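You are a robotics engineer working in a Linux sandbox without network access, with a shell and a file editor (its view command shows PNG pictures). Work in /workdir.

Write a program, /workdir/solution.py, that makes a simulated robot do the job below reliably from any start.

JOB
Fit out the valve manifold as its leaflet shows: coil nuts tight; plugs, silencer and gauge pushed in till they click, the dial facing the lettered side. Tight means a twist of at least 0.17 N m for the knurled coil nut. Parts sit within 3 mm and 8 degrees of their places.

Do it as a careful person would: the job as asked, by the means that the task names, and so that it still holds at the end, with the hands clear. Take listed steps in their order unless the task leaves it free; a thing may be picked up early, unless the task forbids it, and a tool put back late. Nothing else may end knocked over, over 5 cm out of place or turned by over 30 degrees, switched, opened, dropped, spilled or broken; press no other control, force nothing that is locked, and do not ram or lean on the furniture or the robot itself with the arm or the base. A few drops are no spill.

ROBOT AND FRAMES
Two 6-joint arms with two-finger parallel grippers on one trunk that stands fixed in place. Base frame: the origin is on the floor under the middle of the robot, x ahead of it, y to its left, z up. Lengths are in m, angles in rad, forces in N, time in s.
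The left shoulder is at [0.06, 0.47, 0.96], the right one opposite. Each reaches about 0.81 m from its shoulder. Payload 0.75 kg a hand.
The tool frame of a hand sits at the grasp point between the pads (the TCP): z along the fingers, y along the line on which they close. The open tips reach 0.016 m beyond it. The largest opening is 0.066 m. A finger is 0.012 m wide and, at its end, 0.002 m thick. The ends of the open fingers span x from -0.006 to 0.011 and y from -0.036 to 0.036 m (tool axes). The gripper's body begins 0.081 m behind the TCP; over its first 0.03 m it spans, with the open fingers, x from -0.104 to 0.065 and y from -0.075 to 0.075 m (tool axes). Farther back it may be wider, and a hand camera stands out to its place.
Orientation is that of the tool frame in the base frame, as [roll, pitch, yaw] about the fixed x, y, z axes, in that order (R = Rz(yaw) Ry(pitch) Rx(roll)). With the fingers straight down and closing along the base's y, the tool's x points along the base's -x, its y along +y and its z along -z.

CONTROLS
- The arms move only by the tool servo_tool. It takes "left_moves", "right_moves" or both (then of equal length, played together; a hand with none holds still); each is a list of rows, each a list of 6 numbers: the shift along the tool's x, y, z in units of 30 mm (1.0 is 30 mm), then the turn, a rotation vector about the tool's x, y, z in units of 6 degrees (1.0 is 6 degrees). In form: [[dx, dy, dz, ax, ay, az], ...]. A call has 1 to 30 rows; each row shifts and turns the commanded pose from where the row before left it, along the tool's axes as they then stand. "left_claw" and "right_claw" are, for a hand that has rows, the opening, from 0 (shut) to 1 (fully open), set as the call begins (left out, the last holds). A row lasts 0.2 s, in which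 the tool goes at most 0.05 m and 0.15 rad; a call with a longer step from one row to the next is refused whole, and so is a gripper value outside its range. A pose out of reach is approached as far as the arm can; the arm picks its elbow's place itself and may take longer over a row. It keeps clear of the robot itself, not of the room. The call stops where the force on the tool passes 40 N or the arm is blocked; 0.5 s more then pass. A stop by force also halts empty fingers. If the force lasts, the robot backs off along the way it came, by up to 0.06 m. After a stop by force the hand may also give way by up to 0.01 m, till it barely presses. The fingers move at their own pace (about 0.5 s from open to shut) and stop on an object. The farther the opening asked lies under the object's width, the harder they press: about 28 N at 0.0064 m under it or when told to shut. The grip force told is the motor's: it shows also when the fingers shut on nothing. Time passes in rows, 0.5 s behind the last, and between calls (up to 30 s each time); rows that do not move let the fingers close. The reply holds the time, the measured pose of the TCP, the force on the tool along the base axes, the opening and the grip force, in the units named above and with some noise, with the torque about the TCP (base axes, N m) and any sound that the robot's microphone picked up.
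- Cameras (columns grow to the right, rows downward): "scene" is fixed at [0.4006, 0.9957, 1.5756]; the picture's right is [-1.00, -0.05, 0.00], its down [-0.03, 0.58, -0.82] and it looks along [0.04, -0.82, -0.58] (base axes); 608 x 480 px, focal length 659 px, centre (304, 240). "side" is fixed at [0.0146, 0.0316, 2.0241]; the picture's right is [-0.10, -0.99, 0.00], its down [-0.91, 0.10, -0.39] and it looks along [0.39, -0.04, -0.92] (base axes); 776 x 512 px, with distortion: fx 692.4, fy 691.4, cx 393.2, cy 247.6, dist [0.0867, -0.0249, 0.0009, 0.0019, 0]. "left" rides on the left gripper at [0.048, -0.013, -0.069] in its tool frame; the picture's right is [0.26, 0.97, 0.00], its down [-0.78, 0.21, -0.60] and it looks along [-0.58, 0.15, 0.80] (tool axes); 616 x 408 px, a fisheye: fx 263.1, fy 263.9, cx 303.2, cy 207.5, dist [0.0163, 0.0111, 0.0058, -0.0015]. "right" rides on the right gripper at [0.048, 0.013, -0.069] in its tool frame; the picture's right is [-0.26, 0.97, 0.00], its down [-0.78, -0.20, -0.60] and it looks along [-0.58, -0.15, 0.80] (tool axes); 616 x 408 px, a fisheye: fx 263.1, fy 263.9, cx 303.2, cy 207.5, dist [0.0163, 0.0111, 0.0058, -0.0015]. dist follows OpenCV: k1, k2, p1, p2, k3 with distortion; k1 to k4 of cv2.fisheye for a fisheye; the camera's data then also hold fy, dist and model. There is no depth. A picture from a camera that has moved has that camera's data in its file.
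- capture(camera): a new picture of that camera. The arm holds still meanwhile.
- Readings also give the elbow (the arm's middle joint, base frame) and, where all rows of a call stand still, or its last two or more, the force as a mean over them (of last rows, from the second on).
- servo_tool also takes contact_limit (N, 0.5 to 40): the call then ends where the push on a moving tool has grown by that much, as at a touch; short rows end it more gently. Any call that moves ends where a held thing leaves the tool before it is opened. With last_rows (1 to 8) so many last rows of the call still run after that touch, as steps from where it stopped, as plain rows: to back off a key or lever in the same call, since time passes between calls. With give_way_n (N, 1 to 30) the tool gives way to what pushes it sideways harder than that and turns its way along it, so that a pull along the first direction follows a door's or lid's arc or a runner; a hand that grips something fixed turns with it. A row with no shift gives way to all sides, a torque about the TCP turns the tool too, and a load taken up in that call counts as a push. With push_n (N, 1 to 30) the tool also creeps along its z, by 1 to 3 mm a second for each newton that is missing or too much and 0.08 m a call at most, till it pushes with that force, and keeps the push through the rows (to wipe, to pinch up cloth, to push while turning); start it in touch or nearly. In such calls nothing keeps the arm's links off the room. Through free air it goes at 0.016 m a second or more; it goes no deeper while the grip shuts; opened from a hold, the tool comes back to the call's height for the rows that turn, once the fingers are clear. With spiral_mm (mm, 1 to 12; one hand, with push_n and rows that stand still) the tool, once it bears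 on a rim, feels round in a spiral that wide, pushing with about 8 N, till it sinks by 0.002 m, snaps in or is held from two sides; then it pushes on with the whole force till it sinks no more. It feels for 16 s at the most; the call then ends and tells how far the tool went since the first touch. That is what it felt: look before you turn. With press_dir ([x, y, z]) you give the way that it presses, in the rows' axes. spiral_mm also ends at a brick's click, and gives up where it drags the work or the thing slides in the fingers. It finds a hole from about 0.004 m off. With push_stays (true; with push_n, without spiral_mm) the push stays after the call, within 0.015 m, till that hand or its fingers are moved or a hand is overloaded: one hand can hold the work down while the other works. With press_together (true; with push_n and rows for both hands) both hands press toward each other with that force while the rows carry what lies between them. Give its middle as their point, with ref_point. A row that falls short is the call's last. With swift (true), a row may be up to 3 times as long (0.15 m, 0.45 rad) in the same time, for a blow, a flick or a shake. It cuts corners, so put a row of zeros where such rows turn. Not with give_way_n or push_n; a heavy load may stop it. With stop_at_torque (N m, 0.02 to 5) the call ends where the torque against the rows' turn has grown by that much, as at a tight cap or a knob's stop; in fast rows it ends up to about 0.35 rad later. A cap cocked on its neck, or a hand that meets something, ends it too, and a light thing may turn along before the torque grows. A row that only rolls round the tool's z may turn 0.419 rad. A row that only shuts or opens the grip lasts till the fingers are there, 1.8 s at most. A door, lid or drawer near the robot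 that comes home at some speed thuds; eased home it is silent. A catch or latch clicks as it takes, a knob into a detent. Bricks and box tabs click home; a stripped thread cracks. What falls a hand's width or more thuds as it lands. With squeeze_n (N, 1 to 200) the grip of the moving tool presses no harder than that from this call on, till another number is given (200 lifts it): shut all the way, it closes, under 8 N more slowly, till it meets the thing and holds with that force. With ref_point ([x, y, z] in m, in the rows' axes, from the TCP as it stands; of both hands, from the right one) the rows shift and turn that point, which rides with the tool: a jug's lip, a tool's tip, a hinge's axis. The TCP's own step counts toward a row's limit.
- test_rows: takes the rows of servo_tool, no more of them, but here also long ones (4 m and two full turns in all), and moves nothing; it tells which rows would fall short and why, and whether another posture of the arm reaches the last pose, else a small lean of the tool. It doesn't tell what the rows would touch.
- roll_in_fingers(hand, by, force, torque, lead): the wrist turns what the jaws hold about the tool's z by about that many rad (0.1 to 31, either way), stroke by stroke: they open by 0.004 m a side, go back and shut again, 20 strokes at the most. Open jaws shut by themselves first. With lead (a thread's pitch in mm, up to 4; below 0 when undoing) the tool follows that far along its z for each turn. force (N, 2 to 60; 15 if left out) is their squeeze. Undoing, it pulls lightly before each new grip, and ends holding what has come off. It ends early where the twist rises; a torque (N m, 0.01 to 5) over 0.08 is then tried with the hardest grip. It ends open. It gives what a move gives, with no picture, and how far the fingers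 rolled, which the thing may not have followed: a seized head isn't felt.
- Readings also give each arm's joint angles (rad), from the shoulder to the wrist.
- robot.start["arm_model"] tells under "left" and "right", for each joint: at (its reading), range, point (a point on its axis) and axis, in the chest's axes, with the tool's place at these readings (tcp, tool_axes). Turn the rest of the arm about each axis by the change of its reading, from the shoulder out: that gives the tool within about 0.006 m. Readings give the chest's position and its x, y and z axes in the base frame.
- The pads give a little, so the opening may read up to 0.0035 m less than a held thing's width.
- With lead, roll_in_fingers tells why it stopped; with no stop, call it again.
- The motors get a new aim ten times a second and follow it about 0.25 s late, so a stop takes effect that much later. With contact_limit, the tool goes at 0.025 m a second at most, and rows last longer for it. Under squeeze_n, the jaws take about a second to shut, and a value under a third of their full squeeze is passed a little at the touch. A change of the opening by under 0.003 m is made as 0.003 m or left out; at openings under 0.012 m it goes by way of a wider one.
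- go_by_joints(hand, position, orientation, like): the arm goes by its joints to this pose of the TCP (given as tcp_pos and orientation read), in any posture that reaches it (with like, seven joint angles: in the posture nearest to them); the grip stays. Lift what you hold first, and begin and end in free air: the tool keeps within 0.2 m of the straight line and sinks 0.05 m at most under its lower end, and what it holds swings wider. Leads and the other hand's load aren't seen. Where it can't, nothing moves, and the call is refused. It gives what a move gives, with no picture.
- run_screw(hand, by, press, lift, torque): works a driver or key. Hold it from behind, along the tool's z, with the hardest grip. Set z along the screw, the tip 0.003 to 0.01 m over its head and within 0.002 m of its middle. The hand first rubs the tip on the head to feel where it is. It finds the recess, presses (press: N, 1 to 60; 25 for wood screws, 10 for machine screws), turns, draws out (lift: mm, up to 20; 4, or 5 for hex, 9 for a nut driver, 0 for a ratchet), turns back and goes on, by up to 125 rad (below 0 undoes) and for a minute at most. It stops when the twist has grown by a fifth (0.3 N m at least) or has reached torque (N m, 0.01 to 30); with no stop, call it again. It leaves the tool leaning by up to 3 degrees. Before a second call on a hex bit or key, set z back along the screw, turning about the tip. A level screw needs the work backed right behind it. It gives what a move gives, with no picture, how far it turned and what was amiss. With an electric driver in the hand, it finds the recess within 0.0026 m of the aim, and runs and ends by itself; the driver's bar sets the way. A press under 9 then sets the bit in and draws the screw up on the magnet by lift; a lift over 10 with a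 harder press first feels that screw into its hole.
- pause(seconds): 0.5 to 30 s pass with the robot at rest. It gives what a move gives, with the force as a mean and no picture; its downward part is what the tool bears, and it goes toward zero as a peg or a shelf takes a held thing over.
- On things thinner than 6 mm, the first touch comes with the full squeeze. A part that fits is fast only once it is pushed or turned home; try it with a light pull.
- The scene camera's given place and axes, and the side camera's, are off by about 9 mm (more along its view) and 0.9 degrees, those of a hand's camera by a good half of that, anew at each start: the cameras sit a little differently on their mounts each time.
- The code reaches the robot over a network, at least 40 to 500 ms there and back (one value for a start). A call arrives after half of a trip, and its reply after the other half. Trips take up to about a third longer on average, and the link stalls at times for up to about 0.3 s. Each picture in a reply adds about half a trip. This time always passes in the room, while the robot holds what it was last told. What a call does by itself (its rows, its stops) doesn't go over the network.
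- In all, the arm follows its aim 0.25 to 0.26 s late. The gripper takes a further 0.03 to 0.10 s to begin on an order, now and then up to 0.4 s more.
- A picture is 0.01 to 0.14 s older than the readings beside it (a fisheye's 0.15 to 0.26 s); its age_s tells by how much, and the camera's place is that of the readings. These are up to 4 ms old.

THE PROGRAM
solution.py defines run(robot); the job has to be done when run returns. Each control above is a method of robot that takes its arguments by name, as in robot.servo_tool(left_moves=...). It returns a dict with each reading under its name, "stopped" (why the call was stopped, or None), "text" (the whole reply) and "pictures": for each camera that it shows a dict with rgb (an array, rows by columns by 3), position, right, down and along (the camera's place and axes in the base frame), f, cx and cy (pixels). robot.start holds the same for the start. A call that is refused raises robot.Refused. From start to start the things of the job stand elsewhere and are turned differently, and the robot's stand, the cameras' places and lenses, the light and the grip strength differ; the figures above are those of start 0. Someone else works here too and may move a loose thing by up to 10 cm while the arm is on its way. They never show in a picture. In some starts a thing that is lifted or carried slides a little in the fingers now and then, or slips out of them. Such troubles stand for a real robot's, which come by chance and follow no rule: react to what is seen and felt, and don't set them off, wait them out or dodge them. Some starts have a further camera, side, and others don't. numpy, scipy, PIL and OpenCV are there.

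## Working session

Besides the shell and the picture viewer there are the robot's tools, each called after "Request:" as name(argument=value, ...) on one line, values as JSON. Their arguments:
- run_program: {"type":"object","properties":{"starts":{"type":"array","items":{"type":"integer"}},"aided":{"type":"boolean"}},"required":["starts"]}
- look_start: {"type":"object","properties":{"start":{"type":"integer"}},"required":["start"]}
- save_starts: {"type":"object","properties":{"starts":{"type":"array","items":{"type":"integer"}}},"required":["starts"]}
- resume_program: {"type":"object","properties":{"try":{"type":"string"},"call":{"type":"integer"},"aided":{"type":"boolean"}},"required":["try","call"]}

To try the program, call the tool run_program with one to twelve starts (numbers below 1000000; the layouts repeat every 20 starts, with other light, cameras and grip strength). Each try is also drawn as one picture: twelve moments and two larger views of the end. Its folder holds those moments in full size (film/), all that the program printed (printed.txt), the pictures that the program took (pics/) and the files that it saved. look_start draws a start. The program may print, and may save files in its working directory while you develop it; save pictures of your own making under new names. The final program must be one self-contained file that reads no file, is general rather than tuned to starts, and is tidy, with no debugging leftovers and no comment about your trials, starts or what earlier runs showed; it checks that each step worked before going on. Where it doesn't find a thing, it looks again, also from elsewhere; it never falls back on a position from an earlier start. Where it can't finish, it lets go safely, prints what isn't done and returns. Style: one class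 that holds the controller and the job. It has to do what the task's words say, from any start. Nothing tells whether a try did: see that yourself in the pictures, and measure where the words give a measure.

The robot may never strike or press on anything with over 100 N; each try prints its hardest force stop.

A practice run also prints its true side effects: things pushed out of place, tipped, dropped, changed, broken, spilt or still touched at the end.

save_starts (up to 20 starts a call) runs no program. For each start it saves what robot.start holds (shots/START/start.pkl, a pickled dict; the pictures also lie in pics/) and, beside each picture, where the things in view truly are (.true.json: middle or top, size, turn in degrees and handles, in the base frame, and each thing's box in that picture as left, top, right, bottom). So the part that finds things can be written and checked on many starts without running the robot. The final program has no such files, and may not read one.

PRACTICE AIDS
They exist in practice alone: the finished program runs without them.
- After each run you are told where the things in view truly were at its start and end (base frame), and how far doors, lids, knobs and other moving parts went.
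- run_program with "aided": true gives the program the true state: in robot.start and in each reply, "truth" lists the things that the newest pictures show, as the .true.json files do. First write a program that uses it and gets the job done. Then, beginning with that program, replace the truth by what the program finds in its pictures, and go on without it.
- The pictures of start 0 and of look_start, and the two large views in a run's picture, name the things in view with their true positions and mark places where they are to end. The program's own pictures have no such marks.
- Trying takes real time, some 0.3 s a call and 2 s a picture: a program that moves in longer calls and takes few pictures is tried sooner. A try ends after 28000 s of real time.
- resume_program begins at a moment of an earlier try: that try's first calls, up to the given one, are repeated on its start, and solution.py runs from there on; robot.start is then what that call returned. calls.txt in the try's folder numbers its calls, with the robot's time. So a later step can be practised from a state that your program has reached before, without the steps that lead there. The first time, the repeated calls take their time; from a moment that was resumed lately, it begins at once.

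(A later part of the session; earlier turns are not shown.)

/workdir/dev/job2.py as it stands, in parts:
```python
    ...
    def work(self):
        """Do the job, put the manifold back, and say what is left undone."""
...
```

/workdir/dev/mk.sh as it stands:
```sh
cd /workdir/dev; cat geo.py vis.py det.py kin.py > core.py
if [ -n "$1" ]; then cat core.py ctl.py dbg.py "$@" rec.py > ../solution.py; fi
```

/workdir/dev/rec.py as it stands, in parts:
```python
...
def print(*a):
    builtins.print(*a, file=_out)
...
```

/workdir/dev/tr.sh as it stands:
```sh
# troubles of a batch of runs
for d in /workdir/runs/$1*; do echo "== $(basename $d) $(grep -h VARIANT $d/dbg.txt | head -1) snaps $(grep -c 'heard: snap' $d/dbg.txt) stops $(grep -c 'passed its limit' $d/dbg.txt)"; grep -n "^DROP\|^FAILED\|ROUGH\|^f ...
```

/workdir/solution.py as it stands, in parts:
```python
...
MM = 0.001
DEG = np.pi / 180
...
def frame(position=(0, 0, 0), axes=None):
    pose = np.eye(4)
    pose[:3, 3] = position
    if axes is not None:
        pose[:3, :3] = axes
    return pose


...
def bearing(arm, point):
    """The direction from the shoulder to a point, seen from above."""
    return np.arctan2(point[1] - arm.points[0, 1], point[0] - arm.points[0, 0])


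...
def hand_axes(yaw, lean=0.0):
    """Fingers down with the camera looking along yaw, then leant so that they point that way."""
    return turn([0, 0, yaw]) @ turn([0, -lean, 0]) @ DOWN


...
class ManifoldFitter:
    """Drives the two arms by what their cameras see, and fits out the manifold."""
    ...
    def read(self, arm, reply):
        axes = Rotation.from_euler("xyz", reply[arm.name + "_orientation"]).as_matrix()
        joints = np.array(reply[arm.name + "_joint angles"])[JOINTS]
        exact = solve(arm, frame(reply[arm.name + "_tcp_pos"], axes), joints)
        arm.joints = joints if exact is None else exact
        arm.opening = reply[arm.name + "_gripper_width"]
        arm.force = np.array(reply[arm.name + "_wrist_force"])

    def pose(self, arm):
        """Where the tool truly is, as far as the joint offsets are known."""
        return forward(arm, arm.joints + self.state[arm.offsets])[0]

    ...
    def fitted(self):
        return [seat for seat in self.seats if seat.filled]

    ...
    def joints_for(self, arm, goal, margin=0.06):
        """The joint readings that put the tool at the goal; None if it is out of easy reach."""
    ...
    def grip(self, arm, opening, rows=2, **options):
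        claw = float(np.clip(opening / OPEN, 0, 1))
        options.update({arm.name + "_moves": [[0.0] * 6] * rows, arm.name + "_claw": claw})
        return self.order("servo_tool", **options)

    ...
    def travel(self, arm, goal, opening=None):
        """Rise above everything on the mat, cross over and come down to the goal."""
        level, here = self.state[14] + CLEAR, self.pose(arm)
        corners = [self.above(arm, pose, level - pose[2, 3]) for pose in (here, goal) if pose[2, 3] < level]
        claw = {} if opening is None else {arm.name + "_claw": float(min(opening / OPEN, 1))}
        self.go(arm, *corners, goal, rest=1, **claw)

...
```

```bash
cd /workdir/dev; cat > xq.py <<'EOF'


def run(robot):
    self = ManifoldFitter(robot)
    rng = np.random.default_rng(int(robot.start['pictures']['scene']['rgb'].sum()) % 100000)
    target = int(rng.choice([0, 2, 3, 4, 5, 5, 5, 6, 8, 9]))
    print('VARIANT', self.seats[target].name)
    state, line_up = dict(done=False), self.line_up

    def dropping(arm, turned):
        if not state['done'] and len(self.fitted()) == target:
            state['done'] = True
            side = np.sign(arm.points[0, 1])
            spot = np.array([rng.uniform(0.42, 0.45), -side * rng.uniform(0.10, 0.15), self.state[14] + 0.05])
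            for lean in np.arange(10, 60, 5) * DEG:
                goal = frame(spot, hand_axes(bearing(arm, spot), lean))
                if self.joints_for(arm, goal, 0.1) is not None:
                    break
            self.travel(arm, goal)
            print('DROP', arm.held.kind.name, np.round(self.pose(arm)[:3, 3] * 1000), round(lean / DEG))
            held, arm.held = arm.held, None
            self.grip(arm, arm.opening + 10 * MM); arm.held = held
            self.grip(arm, 0, rows=4)
        return line_up(arm, turned)
    self.line_up = dropping
    self.work()
EOF
sh mk.sh job1.py job2.py xq.py; python3 -c "import ast;ast.parse(open('/workdir/solution.py').read())"
```

```text
(no output)
```

Request:
run_program(starts=[115,116,117,118,119,120,121,122,123,124,125,126])

```text
start 115: the program ran to its end; ended at 1020 s after 479 calls; force stops 1, the hardest at 40 N; side effects: none; picture: runs/052_start115/film.png
truly, at the start (base frame, m): solenoid coil middle [0.572, 0.267, 0.766], turned -20.0 degrees; solenoid coil middle [0.577, 0.193, 0.766], turned -98.0 degrees; solenoid coil middle [0.571, 0.121, 0.766], turned -170.0 degrees; knurled coil nut middle [0.49, 0.26, 0.755], turned -90.0 degrees; knurled coil nut middle [0.49, 0.194, 0.755], turned -90.0 degrees; knurled coil nut middle [0.49, 0.128, 0.755], turned -90.0 degrees; pressure gauge middle [0.59, -0.21, 0.787], turned -90.0 degrees; blanking plug middle [0.52, -0.21, 0.772], turned -90.0 degrees; blanking plug middle [0.52, -0.29, 0.772], turned -90.0 degrees; bronze silencer middle [0.59, -0.29, 0.78], turned -90.0 degrees; valve manifold middle [0.55, -0.03, 0.79], turned -90.0 degrees; valve kit board middle [0.52, -0.03, 0.754], turned -90.0 degrees
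truly, at the end (base frame, m): solenoid coil middle [0.579, 0.021, 0.806], turned -91.0 degrees; solenoid coil middle [0.578, -0.035, 0.806], turned -91.0 degrees; solenoid coil middle [0.577, -0.09, 0.806], turned -91.0 degrees; knurled coil nut middle [0.572, 0.022, 0.832], turned -120.0 degrees; knurled coil nut middle [0.571, -0.034, 0.832], turned 15.0 degrees; knurled coil nut middle [0.57, -0.09, 0.832], turned 18.0 degrees; pressure gauge middle [0.521, 0.033, 0.82], turned -92.0 degrees; blanking plug middle [0.52, -0.015, 0.805], turned -76.0 degrees; blanking plug middle [0.519, -0.057, 0.805], turned -61.0 degrees; bronze silencer middle [0.518, -0.099, 0.813], turned -73.0 degrees; sliding jaw middle [0.61, 0.478, 0.751], turned 92.0 degrees; fixed jaw middle [0.61, 0.542, 0.751], turned 92.0 degrees; clamping knob middle [0.697, 0.458, 0.758], turned -90.0 degrees; aluminium billet middle [0.701, 0.54, 0.757], turned 2.0 degrees

start 116: the program ran to its end; ended at 1338 s after 698 calls; force stops 12, the hardest at 49 N; side effects: none; picture: runs/052_start116/film.png
truly, at the start (base frame, m): solenoid coil middle [0.572, 0.267, 0.766], turned -20.0 degrees; solenoid coil middle [0.577, 0.193, 0.766], turned -98.0 degrees; solenoid coil middle [0.571, 0.121, 0.766], turned -170.0 degrees; knurled coil nut middle [0.49, 0.26, 0.755], turned -90.0 degrees; knurled coil nut middle [0.49, 0.194, 0.755], turned -90.0 degrees; knurled coil nut middle [0.49, 0.128, 0.755], turned -90.0 degrees; pressure gauge middle [0.59, -0.21, 0.787], turned -90.0 degrees; blanking plug middle [0.52, -0.21, 0.772], turned -90.0 degrees; blanking plug middle [0.52, -0.29, 0.772], turned -90.0 degrees; bronze silencer middle [0.59, -0.29, 0.78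], turned -90.0 degrees; valve manifold middle [0.55, -0.03, 0.79], turned -90.0 degrees; valve kit board middle [0.52, -0.03, 0.754], turned -90.0 degrees
truly, at the end (base frame, m): solenoid coil middle [0.58, 0.016, 0.806], turned -94.0 degrees; solenoid coil middle [0.578, -0.04, 0.806], turned -94.0 degrees; solenoid coil middle [0.576, -0.095, 0.806], turned -90.0 degrees; knurled coil nut middle [0.573, 0.017, 0.832], turned -129.0 degrees; knurled coil nut middle [0.571, -0.039, 0.832], turned -28.0 degrees; knurled coil nut middle [0.569, -0.095, 0.832], turned 29.0 degrees; pressure gauge middle [0.521, 0.029, 0.82], turned -93.0 degrees; blanking plug middle [0.52, -0.019, 0.805], turned -3.0 degrees; blanking plug middle [0.518, -0.061, 0.805], turned -59.0 degrees; bronze silencer middle [0.517, -0.103, 0.813], turned -76.0 degrees; sliding jaw middle [0.61, 0.478, 0.751], turned 92.0 degrees; fixed jaw middle [0.61, 0.542, 0.751], turned 92.0 degrees; clamping knob middle [0.697, 0.458, 0.758], turned -90.0 degrees; aluminium billet middle [0.701, 0.54, 0.757], turned 2.0 degrees

start 117: the program ran to its end; ended at 906 s after 449 calls; force stops 0; side effects: none; picture: runs/052_start117/film.png
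truly, at the start (base frame, m): solenoid coil middle [0.572, 0.267, 0.766], turned -20.0 degrees; solenoid coil middle [0.577, 0.193, 0.766], turned -98.0 degrees; solenoid coil middle [0.571, 0.121, 0.766], turned -170.0 degrees; knurled coil nut middle [0.49, 0.26, 0.755], turned -90.0 degrees; knurled coil nut middle [0.49, 0.194, 0.755], turned -90.0 degrees; knurled coil nut middle [0.49, 0.128, 0.755], turned -90.0 degrees; pressure gauge middle [0.59, -0.21, 0.787], turned -90.0 degrees; blanking plug middle [0.52, -0.21, 0.772], turned -90.0 degrees; blanking plug middle [0.52, -0.29, 0.772], turned -90.0 degrees; bronze silencer middle [0.59, -0.29, 0.78], turned -90.0 degrees; valve kit board middle [0.52, -0.03, 0.754], turned -90.0 degrees; valve manifold middle [0.55, -0.03, 0.79], turned -90.0 degrees
truly, at the end (base frame, m): solenoid coil middle [0.581, 0.025, 0.806], turned -91.0 degrees; solenoid coil middle [0.581, -0.031, 0.806], turned -90.0 degrees; solenoid coil middle [0.58, -0.087, 0.806], turned -90.0 degrees; knurled coil nut middle [0.573, 0.025, 0.832], turned -109.0 degrees; knurled coil nut middle [0.574, -0.031, 0.832], turned 7.0 degrees; knurled coil nut middle [0.574, -0.087, 0.832], turned 23.0 degrees; pressure gauge middle [0.521, 0.035, 0.82], turned -90.0 degrees; blanking plug middle [0.521, -0.013, 0.805], turned -74.0 degrees; blanking plug middle [0.522, -0.055, 0.805], turned -58.0 degrees; bronze silencer middle [0.522, -0.097, 0.813], turned -88.0 degrees; sliding jaw middle [0.61, 0.478, 0.751], turned 92.0 degrees; fixed jaw middle [0.61, 0.542, 0.751], turned 92.0 degrees; clamping knob middle [0.697, 0.458, 0.758], turned -90.0 degrees; aluminium billet middle [0.701, 0.54, 0.757], turned 2.0 degrees

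start 118: the program ran to its end; ended at 1017 s after 484 calls; force stops 1, the hardest at 47 N; side effects: none; picture: runs/052_start118/film.png
truly, at the start (base frame, m): solenoid coil middle [0.572, 0.267, 0.766], turned -20.0 degrees; solenoid coil middle [0.577, 0.193, 0.766], turned -98.0 degrees; solenoid coil middle [0.571, 0.121, 0.766], turned -170.0 degrees; knurled coil nut middle [0.49, 0.26, 0.755], turned -90.0 degrees; knurled coil nut middle [0.49, 0.194, 0.755], turned -90.0 degrees; knurled coil nut middle [0.49, 0.128, 0.755], turned -90.0 degrees; pressure gauge middle [0.59, -0.21, 0.787], turned -90.0 degrees; blanking plug middle [0.52, -0.21, 0.772], turned -90.0 degrees; blanking plug middle [0.52, -0.29, 0.772], turned -90.0 degrees; bronze silencer middle [0.59, -0.29, 0.78], turned -90.0 degrees; valve kit board middle [0.52, -0.03, 0.754], turned -90.0 degrees; valve manifold middle [0.55, -0.03, 0.79], turned -90.0 degrees
truly, at the end (base frame, m): solenoid coil middle [0.582, 0.022, 0.806], turned -91.0 degrees; solenoid coil middle [0.581, -0.034, 0.806], turned -91.0 degrees; solenoid coil middle [0.581, -0.09, 0.806], turned -90.0 degrees; knurled coil nut middle [0.575, 0.022, 0.832], turned -127.0 degrees; knurled coil nut middle [0.574, -0.034, 0.832], turned -14.0 degrees; knurled coil nut middle [0.573, -0.09, 0.832], turned 21.0 degrees; pressure gauge middle [0.523, 0.033, 0.82], turned -91.0 degrees; blanking plug middle [0.522, -0.015, 0.805], turned -64.0 degrees; blanking plug middle [0.522, -0.057, 0.805], turned -76.0 degrees; bronze silencer middle [0.521, -0.099, 0.813], turned -71.0 degrees; sliding jaw middle [0.61, 0.478, 0.751], turned 92.0 degrees; fixed jaw middle [0.61, 0.542, 0.751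], turned 92.0 degrees; clamping knob middle [0.697, 0.458, 0.758], turned -90.0 degrees; aluminium billet middle [0.701, 0.54, 0.757], turned 2.0 degrees

start 119: the program ran to its end; ended at 1074 s after 534 calls; force stops 1, the hardest at 40 N; side effects: none; picture: runs/052_start119/film.png
truly, at the start (base frame, m): solenoid coil middle [0.572, 0.267, 0.766], turned -20.0 degrees; solenoid coil middle [0.577, 0.193, 0.766], turned -98.0 degrees; solenoid coil middle [0.571, 0.121, 0.766], turned -170.0 degrees; knurled coil nut middle [0.49, 0.26, 0.755], turned -90.0 degrees; knurled coil nut middle [0.49, 0.194, 0.755], turned -90.0 degrees; knurled coil nut middle [0.49, 0.128, 0.755], turned -90.0 degrees; pressure gauge middle [0.59, -0.21, 0.787], turned -90.0 degrees; blanking plug middle [0.52, -0.21, 0.772], turned -90.0 degrees; blanking plug middle [0.52, -0.29, 0.772], turned -90.0 degrees; bronze silencer middle [0.59, -0.29, 0.78], turned -90.0 degrees; valve manifold middle [0.55, -0.03, 0.79], turned -90.0 degrees; valve kit board middle [0.52, -0.03, 0.754], turned -90.0 degrees
truly, at the end (base frame, m): solenoid coil middle [0.578, 0.019, 0.806], turned -90.0 degrees; solenoid coil middle [0.578, -0.037, 0.806], turned -90.0 degrees; solenoid coil middle [0.578, -0.093, 0.806], turned -89.0 degrees; knurled coil nut middle [0.571, 0.019, 0.832], turned -134.0 degrees; knurled coil nut middle [0.571, -0.037, 0.832], turned 20.0 degrees; knurled coil nut middle [0.571, -0.093, 0.832], turned 18.0 degrees; pressure gauge middle [0.52, 0.029, 0.82], turned -91.0 degrees; blanking plug middle [0.519, -0.019, 0.805], turned -74.0 degrees; blanking plug middle [0.519, -0.061, 0.805], turned -59.0 degrees; bronze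 silencer middle [0.519, -0.103, 0.813], turned 99.0 degrees; sliding jaw middle [0.61, 0.478, 0.751], turned 92.0 degrees; fixed jaw middle [0.61, 0.542, 0.751], turned 92.0 degrees; clamping knob middle [0.697, 0.458, 0.758], turned -90.0 degrees; aluminium billet middle [0.701, 0.54, 0.757], turned 2.0 degrees

start 120: the program ran to its end; ended at 1497 s after 685 calls; force stops 14, the hardest at 40 N; side effects: none; picture: runs/052_start120/film.png
truly, at the start (base frame, m): solenoid coil middle [0.572, 0.267, 0.766], turned -20.0 degrees; solenoid coil middle [0.577, 0.193, 0.766], turned -98.0 degrees; solenoid coil middle [0.571, 0.121, 0.766], turned -170.0 degrees; knurled coil nut middle [0.49, 0.26, 0.755], turned -90.0 degrees; knurled coil nut middle [0.49, 0.194, 0.755], turned -90.0 degrees; knurled coil nut middle [0.49, 0.128, 0.755], turned -90.0 degrees; pressure gauge middle [0.59, -0.21, 0.787], turned -90.0 degrees; blanking plug middle [0.52, -0.21, 0.772], turned -90.0 degrees; blanking plug middle [0.52, -0.29, 0.772], turned -90.0 degrees; bronze silencer middle [0.59, -0.29, 0.78], turned -90.0 degrees; valve manifold middle [0.55, -0.03, 0.79], turned -90.0 degrees; valve kit board middle [0.52, -0.03, 0.754], turned -90.0 degrees
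truly, at the end (base frame, m): solenoid coil middle [0.498, -0.025, 0.806], turned -92.0 degrees; solenoid coil middle [0.496, -0.081, 0.806], turned -92.0 degrees; solenoid coil middle [0.494, -0.136, 0.806], turned -92.0 degrees; knurled coil nut middle [0.446, -0.304, 0.755], turned -37.0 degrees; knurled coil nut middle [0.489, -0.08, 0.832], turned -22.0 degrees; knurled coil nut middle [0.487, -0.136, 0.832], turned 19.0 degrees; pressure gauge middle [0.612, -0.203, 0.787], turned -90.0 degrees; blanking plug middle [0.542, -0.203, 0.772], turned -90.0 degrees; blanking plug middle [0.543, -0.283, 0.772], turned -92.0 degrees; bronze silencer middle [0.612, -0.283, 0.78], turned -90.0 degrees; sliding jaw middle [0.61, 0.478, 0.751], turned 92.0 degrees; fixed jaw middle [0.61, 0.542, 0.751], turned 92.0 degrees; clamping knob middle [0.697, 0.458, 0.758], turned -90.0 degrees; valve manifold middle [0.467, -0.08, 0.79], turned -92.0 degrees; aluminium billet middle [0.701, 0.54, 0.757], turned 2.0 degrees

start 121: the program ran to its end; ended at 999 s after 513 calls; force stops 5, the hardest at 40 N; side effects: none; picture: runs/052_start121/film.png
truly, at the start (base frame, m): solenoid coil middle [0.572, 0.267, 0.766], turned -20.0 degrees; solenoid coil middle [0.577, 0.193, 0.766], turned -98.0 degrees; solenoid coil middle [0.571, 0.121, 0.766], turned -170.0 degrees; knurled coil nut middle [0.49, 0.26, 0.755], turned -90.0 degrees; knurled coil nut middle [0.49, 0.194, 0.755], turned -90.0 degrees; knurled coil nut middle [0.49, 0.128, 0.755], turned -90.0 degrees; pressure gauge middle [0.59, -0.21, 0.787], turned -90.0 degrees; blanking plug middle [0.52, -0.21, 0.772], turned -90.0 degrees; blanking plug middle [0.52, -0.29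, 0.772], turned -90.0 degrees; bronze silencer middle [0.59, -0.29, 0.78], turned -90.0 degrees; valve kit board middle [0.52, -0.03, 0.754], turned -90.0 degrees; valve manifold middle [0.55, -0.03, 0.79], turned -90.0 degrees
truly, at the end (base frame, m): solenoid coil middle [0.564, 0.016, 0.806], turned -90.0 degrees; solenoid coil middle [0.564, -0.04, 0.806], turned -90.0 degrees; solenoid coil middle [0.564, -0.096, 0.806], turned -89.0 degrees; knurled coil nut middle [0.557, 0.016, 0.832], turned -137.0 degrees; knurled coil nut middle [0.557, -0.04, 0.832], turned -20.0 degrees; knurled coil nut middle [0.557, -0.096, 0.832], turned 8.0 degrees; pressure gauge middle [0.505, 0.026, 0.82], turned -90.0 degrees; blanking plug middle [0.505, -0.022, 0.805], turned -76.0 degrees; blanking plug middle [0.505, -0.064, 0.805], turned -56.0 degrees; bronze silencer middle [0.505, -0.106, 0.813], turned -71.0 degrees; sliding jaw middle [0.61, 0.478, 0.751], turned 92.0 degrees; fixed jaw middle [0.61, 0.542, 0.751], turned 92.0 degrees; clamping knob middle [0.697, 0.458, 0.758], turned -90.0 degrees; aluminium billet middle [0.701, 0.54, 0.757], turned 2.0 degrees

start 122: the program ran to its end; ended at 1063 s after 531 calls; force stops 2, the hardest at 48 N; side effects: none; picture: runs/052_start122/film.png
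truly, at the start (base frame, m): solenoid coil middle [0.572, 0.267, 0.766], turned -20.0 degrees; solenoid coil middle [0.577, 0.193, 0.766], turned -98.0 degrees; solenoid coil middle [0.571, 0.121, 0.766], turned -170.0 degrees; knurled coil nut middle [0.49, 0.26, 0.755], turned -90.0 degrees; knurled coil nut middle [0.49, 0.194, 0.755], turned -90.0 degrees; knurled coil nut middle [0.49, 0.128, 0.755], turned -90.0 degrees; pressure gauge middle [0.59, -0.21, 0.787], turned -90.0 degrees; blanking plug middle [0.52, -0.21, 0.772], turned -90.0 degrees; blanking plug middle [0.52, -0.29, 0.772], turned -90.0 degrees; bronze silencer middle [0.59, -0.29, 0.78], turned -90.0 degrees; valve manifold middle [0.55, -0.03, 0.79], turned -90.0 degrees; valve kit board middle [0.52, -0.03, 0.754], turned -90.0 degrees; sliding jaw middle [0.61, 0.478, 0.751], turned 92.0 degrees
truly, at the end (base frame, m): solenoid coil middle [0.578, 0.024, 0.806], turned -88.0 degrees; solenoid coil middle [0.579, -0.033, 0.806], turned -89.0 degrees; solenoid coil middle [0.579, -0.089, 0.806], turned -90.0 degrees; knurled coil nut middle [0.571, 0.024, 0.832], turned 113.0 degrees; knurled coil nut middle [0.571, -0.032, 0.832], turned 28.0 degrees; knurled coil nut middle [0.572, -0.088, 0.832], turned 16.0 degrees; pressure gauge middle [0.519, 0.033, 0.82], turned -90.0 degrees; blanking plug middle [0.519, -0.015, 0.805], turned -62.0 degrees; blanking plug middle [0.52, -0.057, 0.805], turned -76.0 degrees; bronze silencer middle [0.52, -0.099, 0.813], turned -72.0 degrees; sliding jaw middle [0.61, 0.478, 0.751], turned 92.0 degrees; fixed jaw middle [0.61, 0.542, 0.751], turned 92.0 degrees; clamping knob middle [0.697, 0.458, 0.758], turned -90.0 degrees; aluminium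 billet middle [0.701, 0.54, 0.757], turned 2.0 degrees

start 123: the program ran to its end; ended at 1216 s after 531 calls; force stops 1, the hardest at 40 N; side effects: none; picture: runs/052_start123/film.png
truly, at the start (base frame, m): solenoid coil middle [0.572, 0.267, 0.766], turned -20.0 degrees; solenoid coil middle [0.577, 0.193, 0.766], turned -98.0 degrees; solenoid coil middle [0.571, 0.121, 0.766], turned -170.0 degrees; knurled coil nut middle [0.49, 0.26, 0.755], turned -90.0 degrees; knurled coil nut middle [0.49, 0.194, 0.755], turned -90.0 degrees; knurled coil nut middle [0.49, 0.128, 0.755], turned -90.0 degrees; pressure gauge middle [0.59, -0.21, 0.787], turned -90.0 degrees; blanking plug middle [0.52, -0.21, 0.772], turned -90.0 degrees; blanking plug middle [0.52, -0.29, 0.772], turned -90.0 degrees; bronze silencer middle [0.59, -0.29, 0.78], turned -90.0 degrees; valve manifold middle [0.55, -0.03, 0.79], turned -90.0 degrees; valve kit board middle [0.52, -0.03, 0.754], turned -90.0 degrees
truly, at the end (base frame, m): solenoid coil middle [0.582, 0.026, 0.806], turned -88.0 degrees; solenoid coil middle [0.582, -0.03, 0.806], turned -89.0 degrees; solenoid coil middle [0.583, -0.086, 0.806], turned -89.0 degrees; knurled coil nut middle [0.575, -0.03, 0.832], turned -109.0 degrees; knurled coil nut middle [0.574, 0.026, 0.832], turned 127.0 degrees; knurled coil nut middle [0.576, -0.086, 0.832], turned 24.0 degrees; pressure gauge middle [0.522, 0.035, 0.82], turned -89.0 degrees; blanking plug middle [0.523, -0.013, 0.805], turned -74.0 degrees; blanking plug middle [0.523, -0.055, 0.805], turned -58.0 degrees; bronze silencer middle [0.524, -0.097, 0.813], turned -71.0 degrees; sliding jaw middle [0.61, 0.478, 0.751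], turned 92.0 degrees; fixed jaw middle [0.61, 0.542, 0.751], turned 92.0 degrees; clamping knob middle [0.697, 0.458, 0.758], turned -90.0 degrees; aluminium billet middle [0.701, 0.54, 0.757], turned 2.0 degrees

start 124: the program ran to its end; ended at 799 s after 374 calls; force stops 0; side effects: vm nut0 is still touched; picture: runs/052_start124/film.png
truly, at the start (base frame, m): solenoid coil middle [0.572, 0.267, 0.766], turned -20.0 degrees; solenoid coil middle [0.577, 0.193, 0.766], turned -98.0 degrees; solenoid coil middle [0.571, 0.121, 0.766], turned -170.0 degrees; knurled coil nut middle [0.49, 0.26, 0.755], turned -90.0 degrees; knurled coil nut middle [0.49, 0.194, 0.755], turned -90.0 degrees; knurled coil nut middle [0.49, 0.128, 0.755], turned -90.0 degrees; pressure gauge middle [0.59, -0.21, 0.787], turned -90.0 degrees; blanking plug middle [0.52, -0.21, 0.772], turned -90.0 degrees; blanking plug middle [0.52, -0.29, 0.772], turned -90.0 degrees; bronze silencer middle [0.59, -0.29, 0.78], turned -90.0 degrees; valve kit board middle [0.52, -0.03, 0.754], turned -90.0 degrees; valve manifold middle [0.55, -0.03, 0.79], turned -90.0 degrees; leaflet middle [0.812, -0.202, 0.873], turned -84.0 degrees
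truly, at the end (base frame, m): solenoid coil middle [0.438, -0.037, 0.806], turned -88.0 degrees; solenoid coil middle [0.438, -0.093, 0.806], turned -89.0 degrees; solenoid coil middle [0.439, -0.149, 0.806], turned -88.0 degrees; knurled coil nut middle [0.431, -0.037, 0.839], turned 101.0 degrees; knurled coil nut middle [0.431, -0.093, 0.832], turned -3.0 degrees; knurled coil nut middle [0.432, -0.149, 0.832], turned 22.0 degrees; pressure gauge middle [0.59, -0.211, 0.787], turned -90.0 degrees; blanking plug middle [0.52, -0.211, 0.772], turned -90.0 degrees; blanking plug middle [0.52, -0.291, 0.772], turned -90.0 degrees; bronze silencer middle [0.59, -0.291, 0.78], turned -90.0 degrees; valve manifold middle [0.409, -0.093, 0.79], turned -90.0 degrees; valve kit board middle [0.52, -0.031, 0.754], turned -90.0 degrees; sliding jaw middle [0.61, 0.478, 0.751], turned 92.0 degrees; fixed jaw middle [0.61, 0.542, 0.751], turned 92.0 degrees; leaflet middle [0.812, -0.202, 0.873], turned -84.0 degrees; clamping knob middle [0.697, 0.458, 0.758], turned -90.0 degrees

start 125: the program ran to its end; ended at 923 s after 430 calls; force stops 2, the hardest at 40 N; side effects: none; picture: runs/052_start125/film.png
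truly, at the start (base frame, m): solenoid coil middle [0.572, 0.267, 0.766], turned -20.0 degrees; solenoid coil middle [0.577, 0.193, 0.766], turned -98.0 degrees; solenoid coil middle [0.571, 0.121, 0.766], turned -170.0 degrees; knurled coil nut middle [0.49, 0.26, 0.755], turned -90.0 degrees; knurled coil nut middle [0.49, 0.194, 0.755], turned -90.0 degrees; knurled coil nut middle [0.49, 0.128, 0.755], turned -90.0 degrees; pressure gauge middle [0.59, -0.21, 0.787], turned -90.0 degrees; blanking plug middle [0.52, -0.21, 0.772], turned -90.0 degrees; blanking plug middle [0.52, -0.29, 0.772], turned -90.0 degrees; bronze silencer middle [0.59, -0.29, 0.78], turned -90.0 degrees; valve kit board middle [0.52, -0.03, 0.754], turned -90.0 degrees; valve manifold middle [0.55, -0.03, 0.79], turned -90.0 degrees; sliding jaw middle [0.61, 0.478, 0.751], turned 92.0 degrees
truly, at the end (base frame, m): solenoid coil middle [0.583, 0.022, 0.806], turned -92.0 degrees; solenoid coil middle [0.581, -0.034, 0.806], turned -91.0 degrees; solenoid coil middle [0.58, -0.09, 0.806], turned -91.0 degrees; knurled coil nut middle [0.576, 0.022, 0.832], turned -120.0 degrees; knurled coil nut middle [0.574, -0.034, 0.832], turned -28.0 degrees; knurled coil nut middle [0.573, -0.09, 0.832], turned 23.0 degrees; pressure gauge middle [0.524, 0.034, 0.82], turned -92.0 degrees; blanking plug middle [0.523, -0.014, 0.805], turned -77.0 degrees; blanking plug middle [0.522, -0.056, 0.805], turned -60.0 degrees; bronze silencer middle [0.521, -0.098, 0.813], turned -91.0 degrees; sliding jaw middle [0.61, 0.478, 0.751], turned 92.0 degrees; fixed jaw middle [0.61, 0.542, 0.751], turned 92.0 degrees; clamping knob middle [0.697, 0.458, 0.758], turned -90.0 degrees; aluminium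 billet middle [0.701, 0.54, 0.757], turned 2.0 degrees

start 126: the program ran to its end; ended at 1197 s after 493 calls; force stops 1, the hardest at 40 N; side effects: none; picture: runs/052_start126/film.png
truly, at the start (base frame, m): solenoid coil middle [0.572, 0.267, 0.766], turned -20.0 degrees; solenoid coil middle [0.577, 0.193, 0.766], turned -98.0 degrees; solenoid coil middle [0.571, 0.121, 0.766], turned -170.0 degrees; knurled coil nut middle [0.49, 0.26, 0.755], turned -90.0 degrees; knurled coil nut middle [0.49, 0.194, 0.755], turned -90.0 degrees; knurled coil nut middle [0.49, 0.128, 0.755], turned -90.0 degrees; pressure gauge middle [0.59, -0.21, 0.787], turned -90.0 degrees; blanking plug middle [0.52, -0.21, 0.772], turned -90.0 degrees; blanking plug middle [0.52, -0.29, 0.772], turned -90.0 degrees; bronze silencer middle [0.59, -0.29, 0.78], turned -90.0 degrees; valve kit board middle [0.52, -0.03, 0.754], turned -90.0 degrees; valve manifold middle [0.55, -0.03, 0.79], turned -90.0 degrees; fixed jaw middle [0.61, 0.898, 0.751], turned -92.0 degrees; fixed jaw middle [0.61, 0.542, 0.751], turned 92.0 degrees; sliding jaw middle [0.61, 0.962, 0.751], turned -92.0 degrees
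truly, at the end (base frame, m): solenoid coil middle [0.576, 0.015, 0.806], turned -93.0 degrees; solenoid coil middle [0.573, -0.041, 0.806], turned -92.0 degrees; solenoid coil middle [0.571, -0.097, 0.806], turned -92.0 degrees; knurled coil nut middle [0.569, 0.016, 0.832], turned 125.0 degrees; knurled coil nut middle [0.566, -0.04, 0.832], turned -19.0 degrees; knurled coil nut middle [0.564, -0.096, 0.832], turned 22.0 degrees; pressure gauge middle [0.517, 0.028, 0.82], turned -92.0 degrees; blanking plug middle [0.515, -0.02, 0.805], turned -78.0 degrees; blanking plug middle [0.513, -0.062, 0.805], turned -61.0 degrees; bronze silencer middle [0.511, -0.104, 0.813], turned -88.0 degrees; sliding jaw middle [0.61, 0.478, 0.751], turned 92.0 degrees; fixed jaw middle [0.61, 0.542, 0.751], turned 92.0 degrees; clamping knob middle [0.697, 0.458, 0.758], turned -90.0 degrees; aluminium billet middle [0.701, 0.54, 0.757], turned 2.0 degrees
```

```bash
cd /workdir/dev; cp final_solution.py ../solution.py; sh tr.sh 052 26; tail -30 ../runs/052_start124/dbg.txt | cut -c1-200
```

```text
== 052_start115 VARIANT coil 3 snaps 4 stops 1
244:DROP coil [ 446. -117.  790.] 40
351:fitting the coil 3: the coil doesn't go on
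== 052_start116 VARIANT plug in port A snaps 4 stops 19
262:fitting the coil 1: the manifold doesn't slide to its place
278:fitting the coil 1: the coil isn't where it was
446:fitting the coil nut 1: the coil nut slipped out of the fingers
555:fitting the coil nut 2: the coil nut slipped out of the fingers
678:fitting the coil nut 3: the left arm was stopped: stopped in row 4 (left hand): the force on the tool pass
681:fitting the coil nut 3: the left arm was stopped: stopped in row 3 (left hand): the force on the tool pass
683:fitting the coil nut 3: the coil nut slipped out of the fingers
827:fitting the coil nut 3: the manifold doesn't slide to its place
836:fitting the coil nut 3: the coil nut isn't where it was
983:DROP plug [424. 106. 786.] 30
986:fitting the plug in port A: the plug slipped out of the fingers
== 052_start117 VARIANT coil nut 3 snaps 4 stops 0
447:fitting the coil nut 3: a place is out of the left arm's reach
== 052_start118 VARIANT gauge in port P snaps 4 stops 1
753:DROP gauge [436. 110. 793.] 35
756:fitting the gauge in port P: the gauge slipped out of the fingers
794:plan False ROUGH 50.61 [ 0.01  0.    0.03 -0.29 -2.01  0.48] [0.44 0.12 0.76] 91 -> [ 0.42 -0.34  0.76] 91
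== 052_start119 VARIANT silencer in port R snaps 4 stops 1
742:DROP silencer [428. 140. 793.] 45
745:fitting the silencer in port R: the silencer slipped out of the fingers
792:plan False ROUGH 51.84 [-0.01 -0.01  0.04 -2.43  0.26 -1.1 ] [0.43 0.15 0.75] 92 -> [ 0.4  -0.31  0.76] 92
800:fitting the silencer in port R: the silencer isn't where it was
819:fitting the silencer in port R: the right hand can't take it where it lies
== 052_start120 VARIANT coil nut 3 snaps 0 stops 28
427:DROP coil nut [ 436. -143.  793.] 45
430:fitting the coil nut 3: the coil nut slipped out of the fingers
465:fitting the coil nut 3: the left hand can't take it where it lies
473:plan False ROUGH 7.33 [ 0.    0.    0.02 -0.01 -3.13  0.01] [ 0.45 -0.16  0.75] 1 -> [ 0.42 -0.31  0.75] 1
620:fitting the coil nut 3: the coil nut isn't where it was
648:fitting the coil nut 3: the coil nut isn't where it was
674:fitting the coil nut 3: the coil nut isn't where it was
700:fitting the coil nut 3: the coil nut isn't where it was
714:fitting the coil nut 3: the fingers didn't get round the coil nut
720:fitting the coil nut 3: the coil nut isn't where it was
748:fitting the coil nut 3: the coil nut isn't where it was
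774:fitting the coil nut 3: the coil nut isn't where it was
800:fitting the coil nut 3: the coil nut isn't where it was
801:Given up: fitting the coil nut 3 doesn't succeed
926:putting the manifold back: the manifold doesn't slide to its place
1046:putting the manifold back: the manifold doesn't slide to its place
1166:putting the manifold back: the manifold doesn't slide to its place
1167:Given up: putting the manifold back doesn't succeed
1174:Not done: coil nut 3
1175:Not done: plug in port A
1176:Not done: plug in port B
1177:Not done: silencer in port R
1178:Not done: gauge in port P
== 052_start121 VARIANT coil 1 snaps 4 stops 8
153:fitting the coil 1: the coil isn't where it was
171:DROP coil [ 444. -132.  791.] 45
== 052_start122 VARIANT coil nut 3 snaps 4 stops 2
443:DROP coil nut [ 441. -124.  788.] 40
446:fitting the coil nut 3: the coil nut slipped out of the fingers
== 052_start123 VARIANT coil nut 2 snaps 4 stops 2
406:DROP coil nut [ 425. -102.  794.] 30
409:fitting the coil nut 2: the coil nut slipped out of the fingers
536:fitting the coil nut 3: the coil nut isn't where it was
== 052_start124 VARIANT coil nut 3 snaps 0 stops 0
441:DROP coil nut [ 424. -128.  793.] 35
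444:fitting the coil nut 3: the coil nut slipped out of the fingers
489:fitting the coil nut 3: the coil nut isn't where it was
509:fitting the coil nut 3: the left hand sees none
522:plan False ROUGH 7.51 [-0.    0.    0.02  2.81 -0.08  0.24] [ 0.4  -0.23  0.74] 21 -> [ 0.42 -0.31  0.75] 
654:fitting the coil nut 3: a place is out of the right arm's reach
655:fitting the coil nut 3: a place is out of the right arm's reach
656:fitting the coil nut 3: a place is out of the right arm's reach
657:fitting the coil nut 3: a place is out of the right arm's reach
658:fitting the coil nut 3: a place is out of the right arm's reach
659:fitting the coil nut 3: a place is out of the right arm's reach
660:fitting the coil nut 3: a place is out of the right arm's reach
661:fitting the coil nut 3: a place is out of the right arm's reach
662:fitting the coil nut 3: a place is out of the right arm's reach
663:fitting the coil nut 3: a place is out of the right arm's reach
664:fitting the coil nut 3: a place is out of the right arm's reach
665:fitting the coil nut 3: a place is out of the right arm's reach
666:fitting the coil nut 3: a place is out of the right arm's reach
667:fitting the coil nut 3: a place is out of the right arm's reach
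668:fitting the coil nut 3: a place is out of the right arm's reach
669:Given up: fitting the coil nut 3 doesn't succeed
670:putting the manifold back: a place is out of the right arm's reach
671:putting the manifold back: a place is out of the right arm's reach
672:putting the manifold back: a place is out of the right arm's reach
673:Given up: putting the manifold back doesn't succeed
674:clearing the hands: a place is out of the right arm's reach
== 052_start125 VARIANT coil 1 snaps 4 stops 2
165:fitting the coil 1: the coil slipped out of the fingers
183:DROP coil [ 442. -142.  794.] 50
== 052_start126 VARIANT coil nut 3 snaps 4 stops 2
451:DROP coil nut [ 430. -137.  790.] 45
454:fitting the coil nut 3: the coil nut slipped out of the fingers
489:plan False ROUGH 67.32 [-0.    0.01  0.02  1.18  2.06 -0.51] [ 0.44 -0.15  0.75] 3 -> [0.43 0.26 0.75] 3
   turned [0.81 0.14 5.11]
fitting the coil nut 3: a place is out of the right arm's reach
fitting the coil nut 3: a place is out of the right arm's reach
fitting the coil nut 3: a place is out of the right arm's reach
fitting the coil nut 3: a place is out of the right arm's reach
fitting the coil nut 3: a place is out of the right arm's reach
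fitting the coil nut 3: a place is out of the right arm's reach
fitting the coil nut 3: a place is out of the right arm's reach
fitting the coil nut 3: a place is out of the right arm's reach
fitting the coil nut 3: a place is out of the right arm's reach
fitting the coil nut 3: a place is out of the right arm's reach
fitting the coil nut 3: a place is out of the right arm's reach
fitting the coil nut 3: a place is out of the right arm's reach
fitting the coil nut 3: a place is out of the right arm's reach
fitting the coil nut 3: a place is out of the right arm's reach
fitting the coil nut 3: a place is out of the right arm's reach
Given up: fitting the coil nut 3 doesn't succeed
putting the manifold back: a place is out of the right arm's reach
putting the manifold back: a place is out of the right arm's reach
putting the manifold back: a place is out of the right arm's reach
Given up: putting the manifold back doesn't succeed
clearing the hands: a place is out of the right arm's reach
clearing the hands: a place is out of the right arm's reach
clearing the hands: a place is out of the right arm's reach
Given up: clearing the hands doesn't succeed
Not done: coil nut 3
Not done: plug in port A
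Not done: plug in port B
Not done: silencer in port R
Not done: gauge in port P
```

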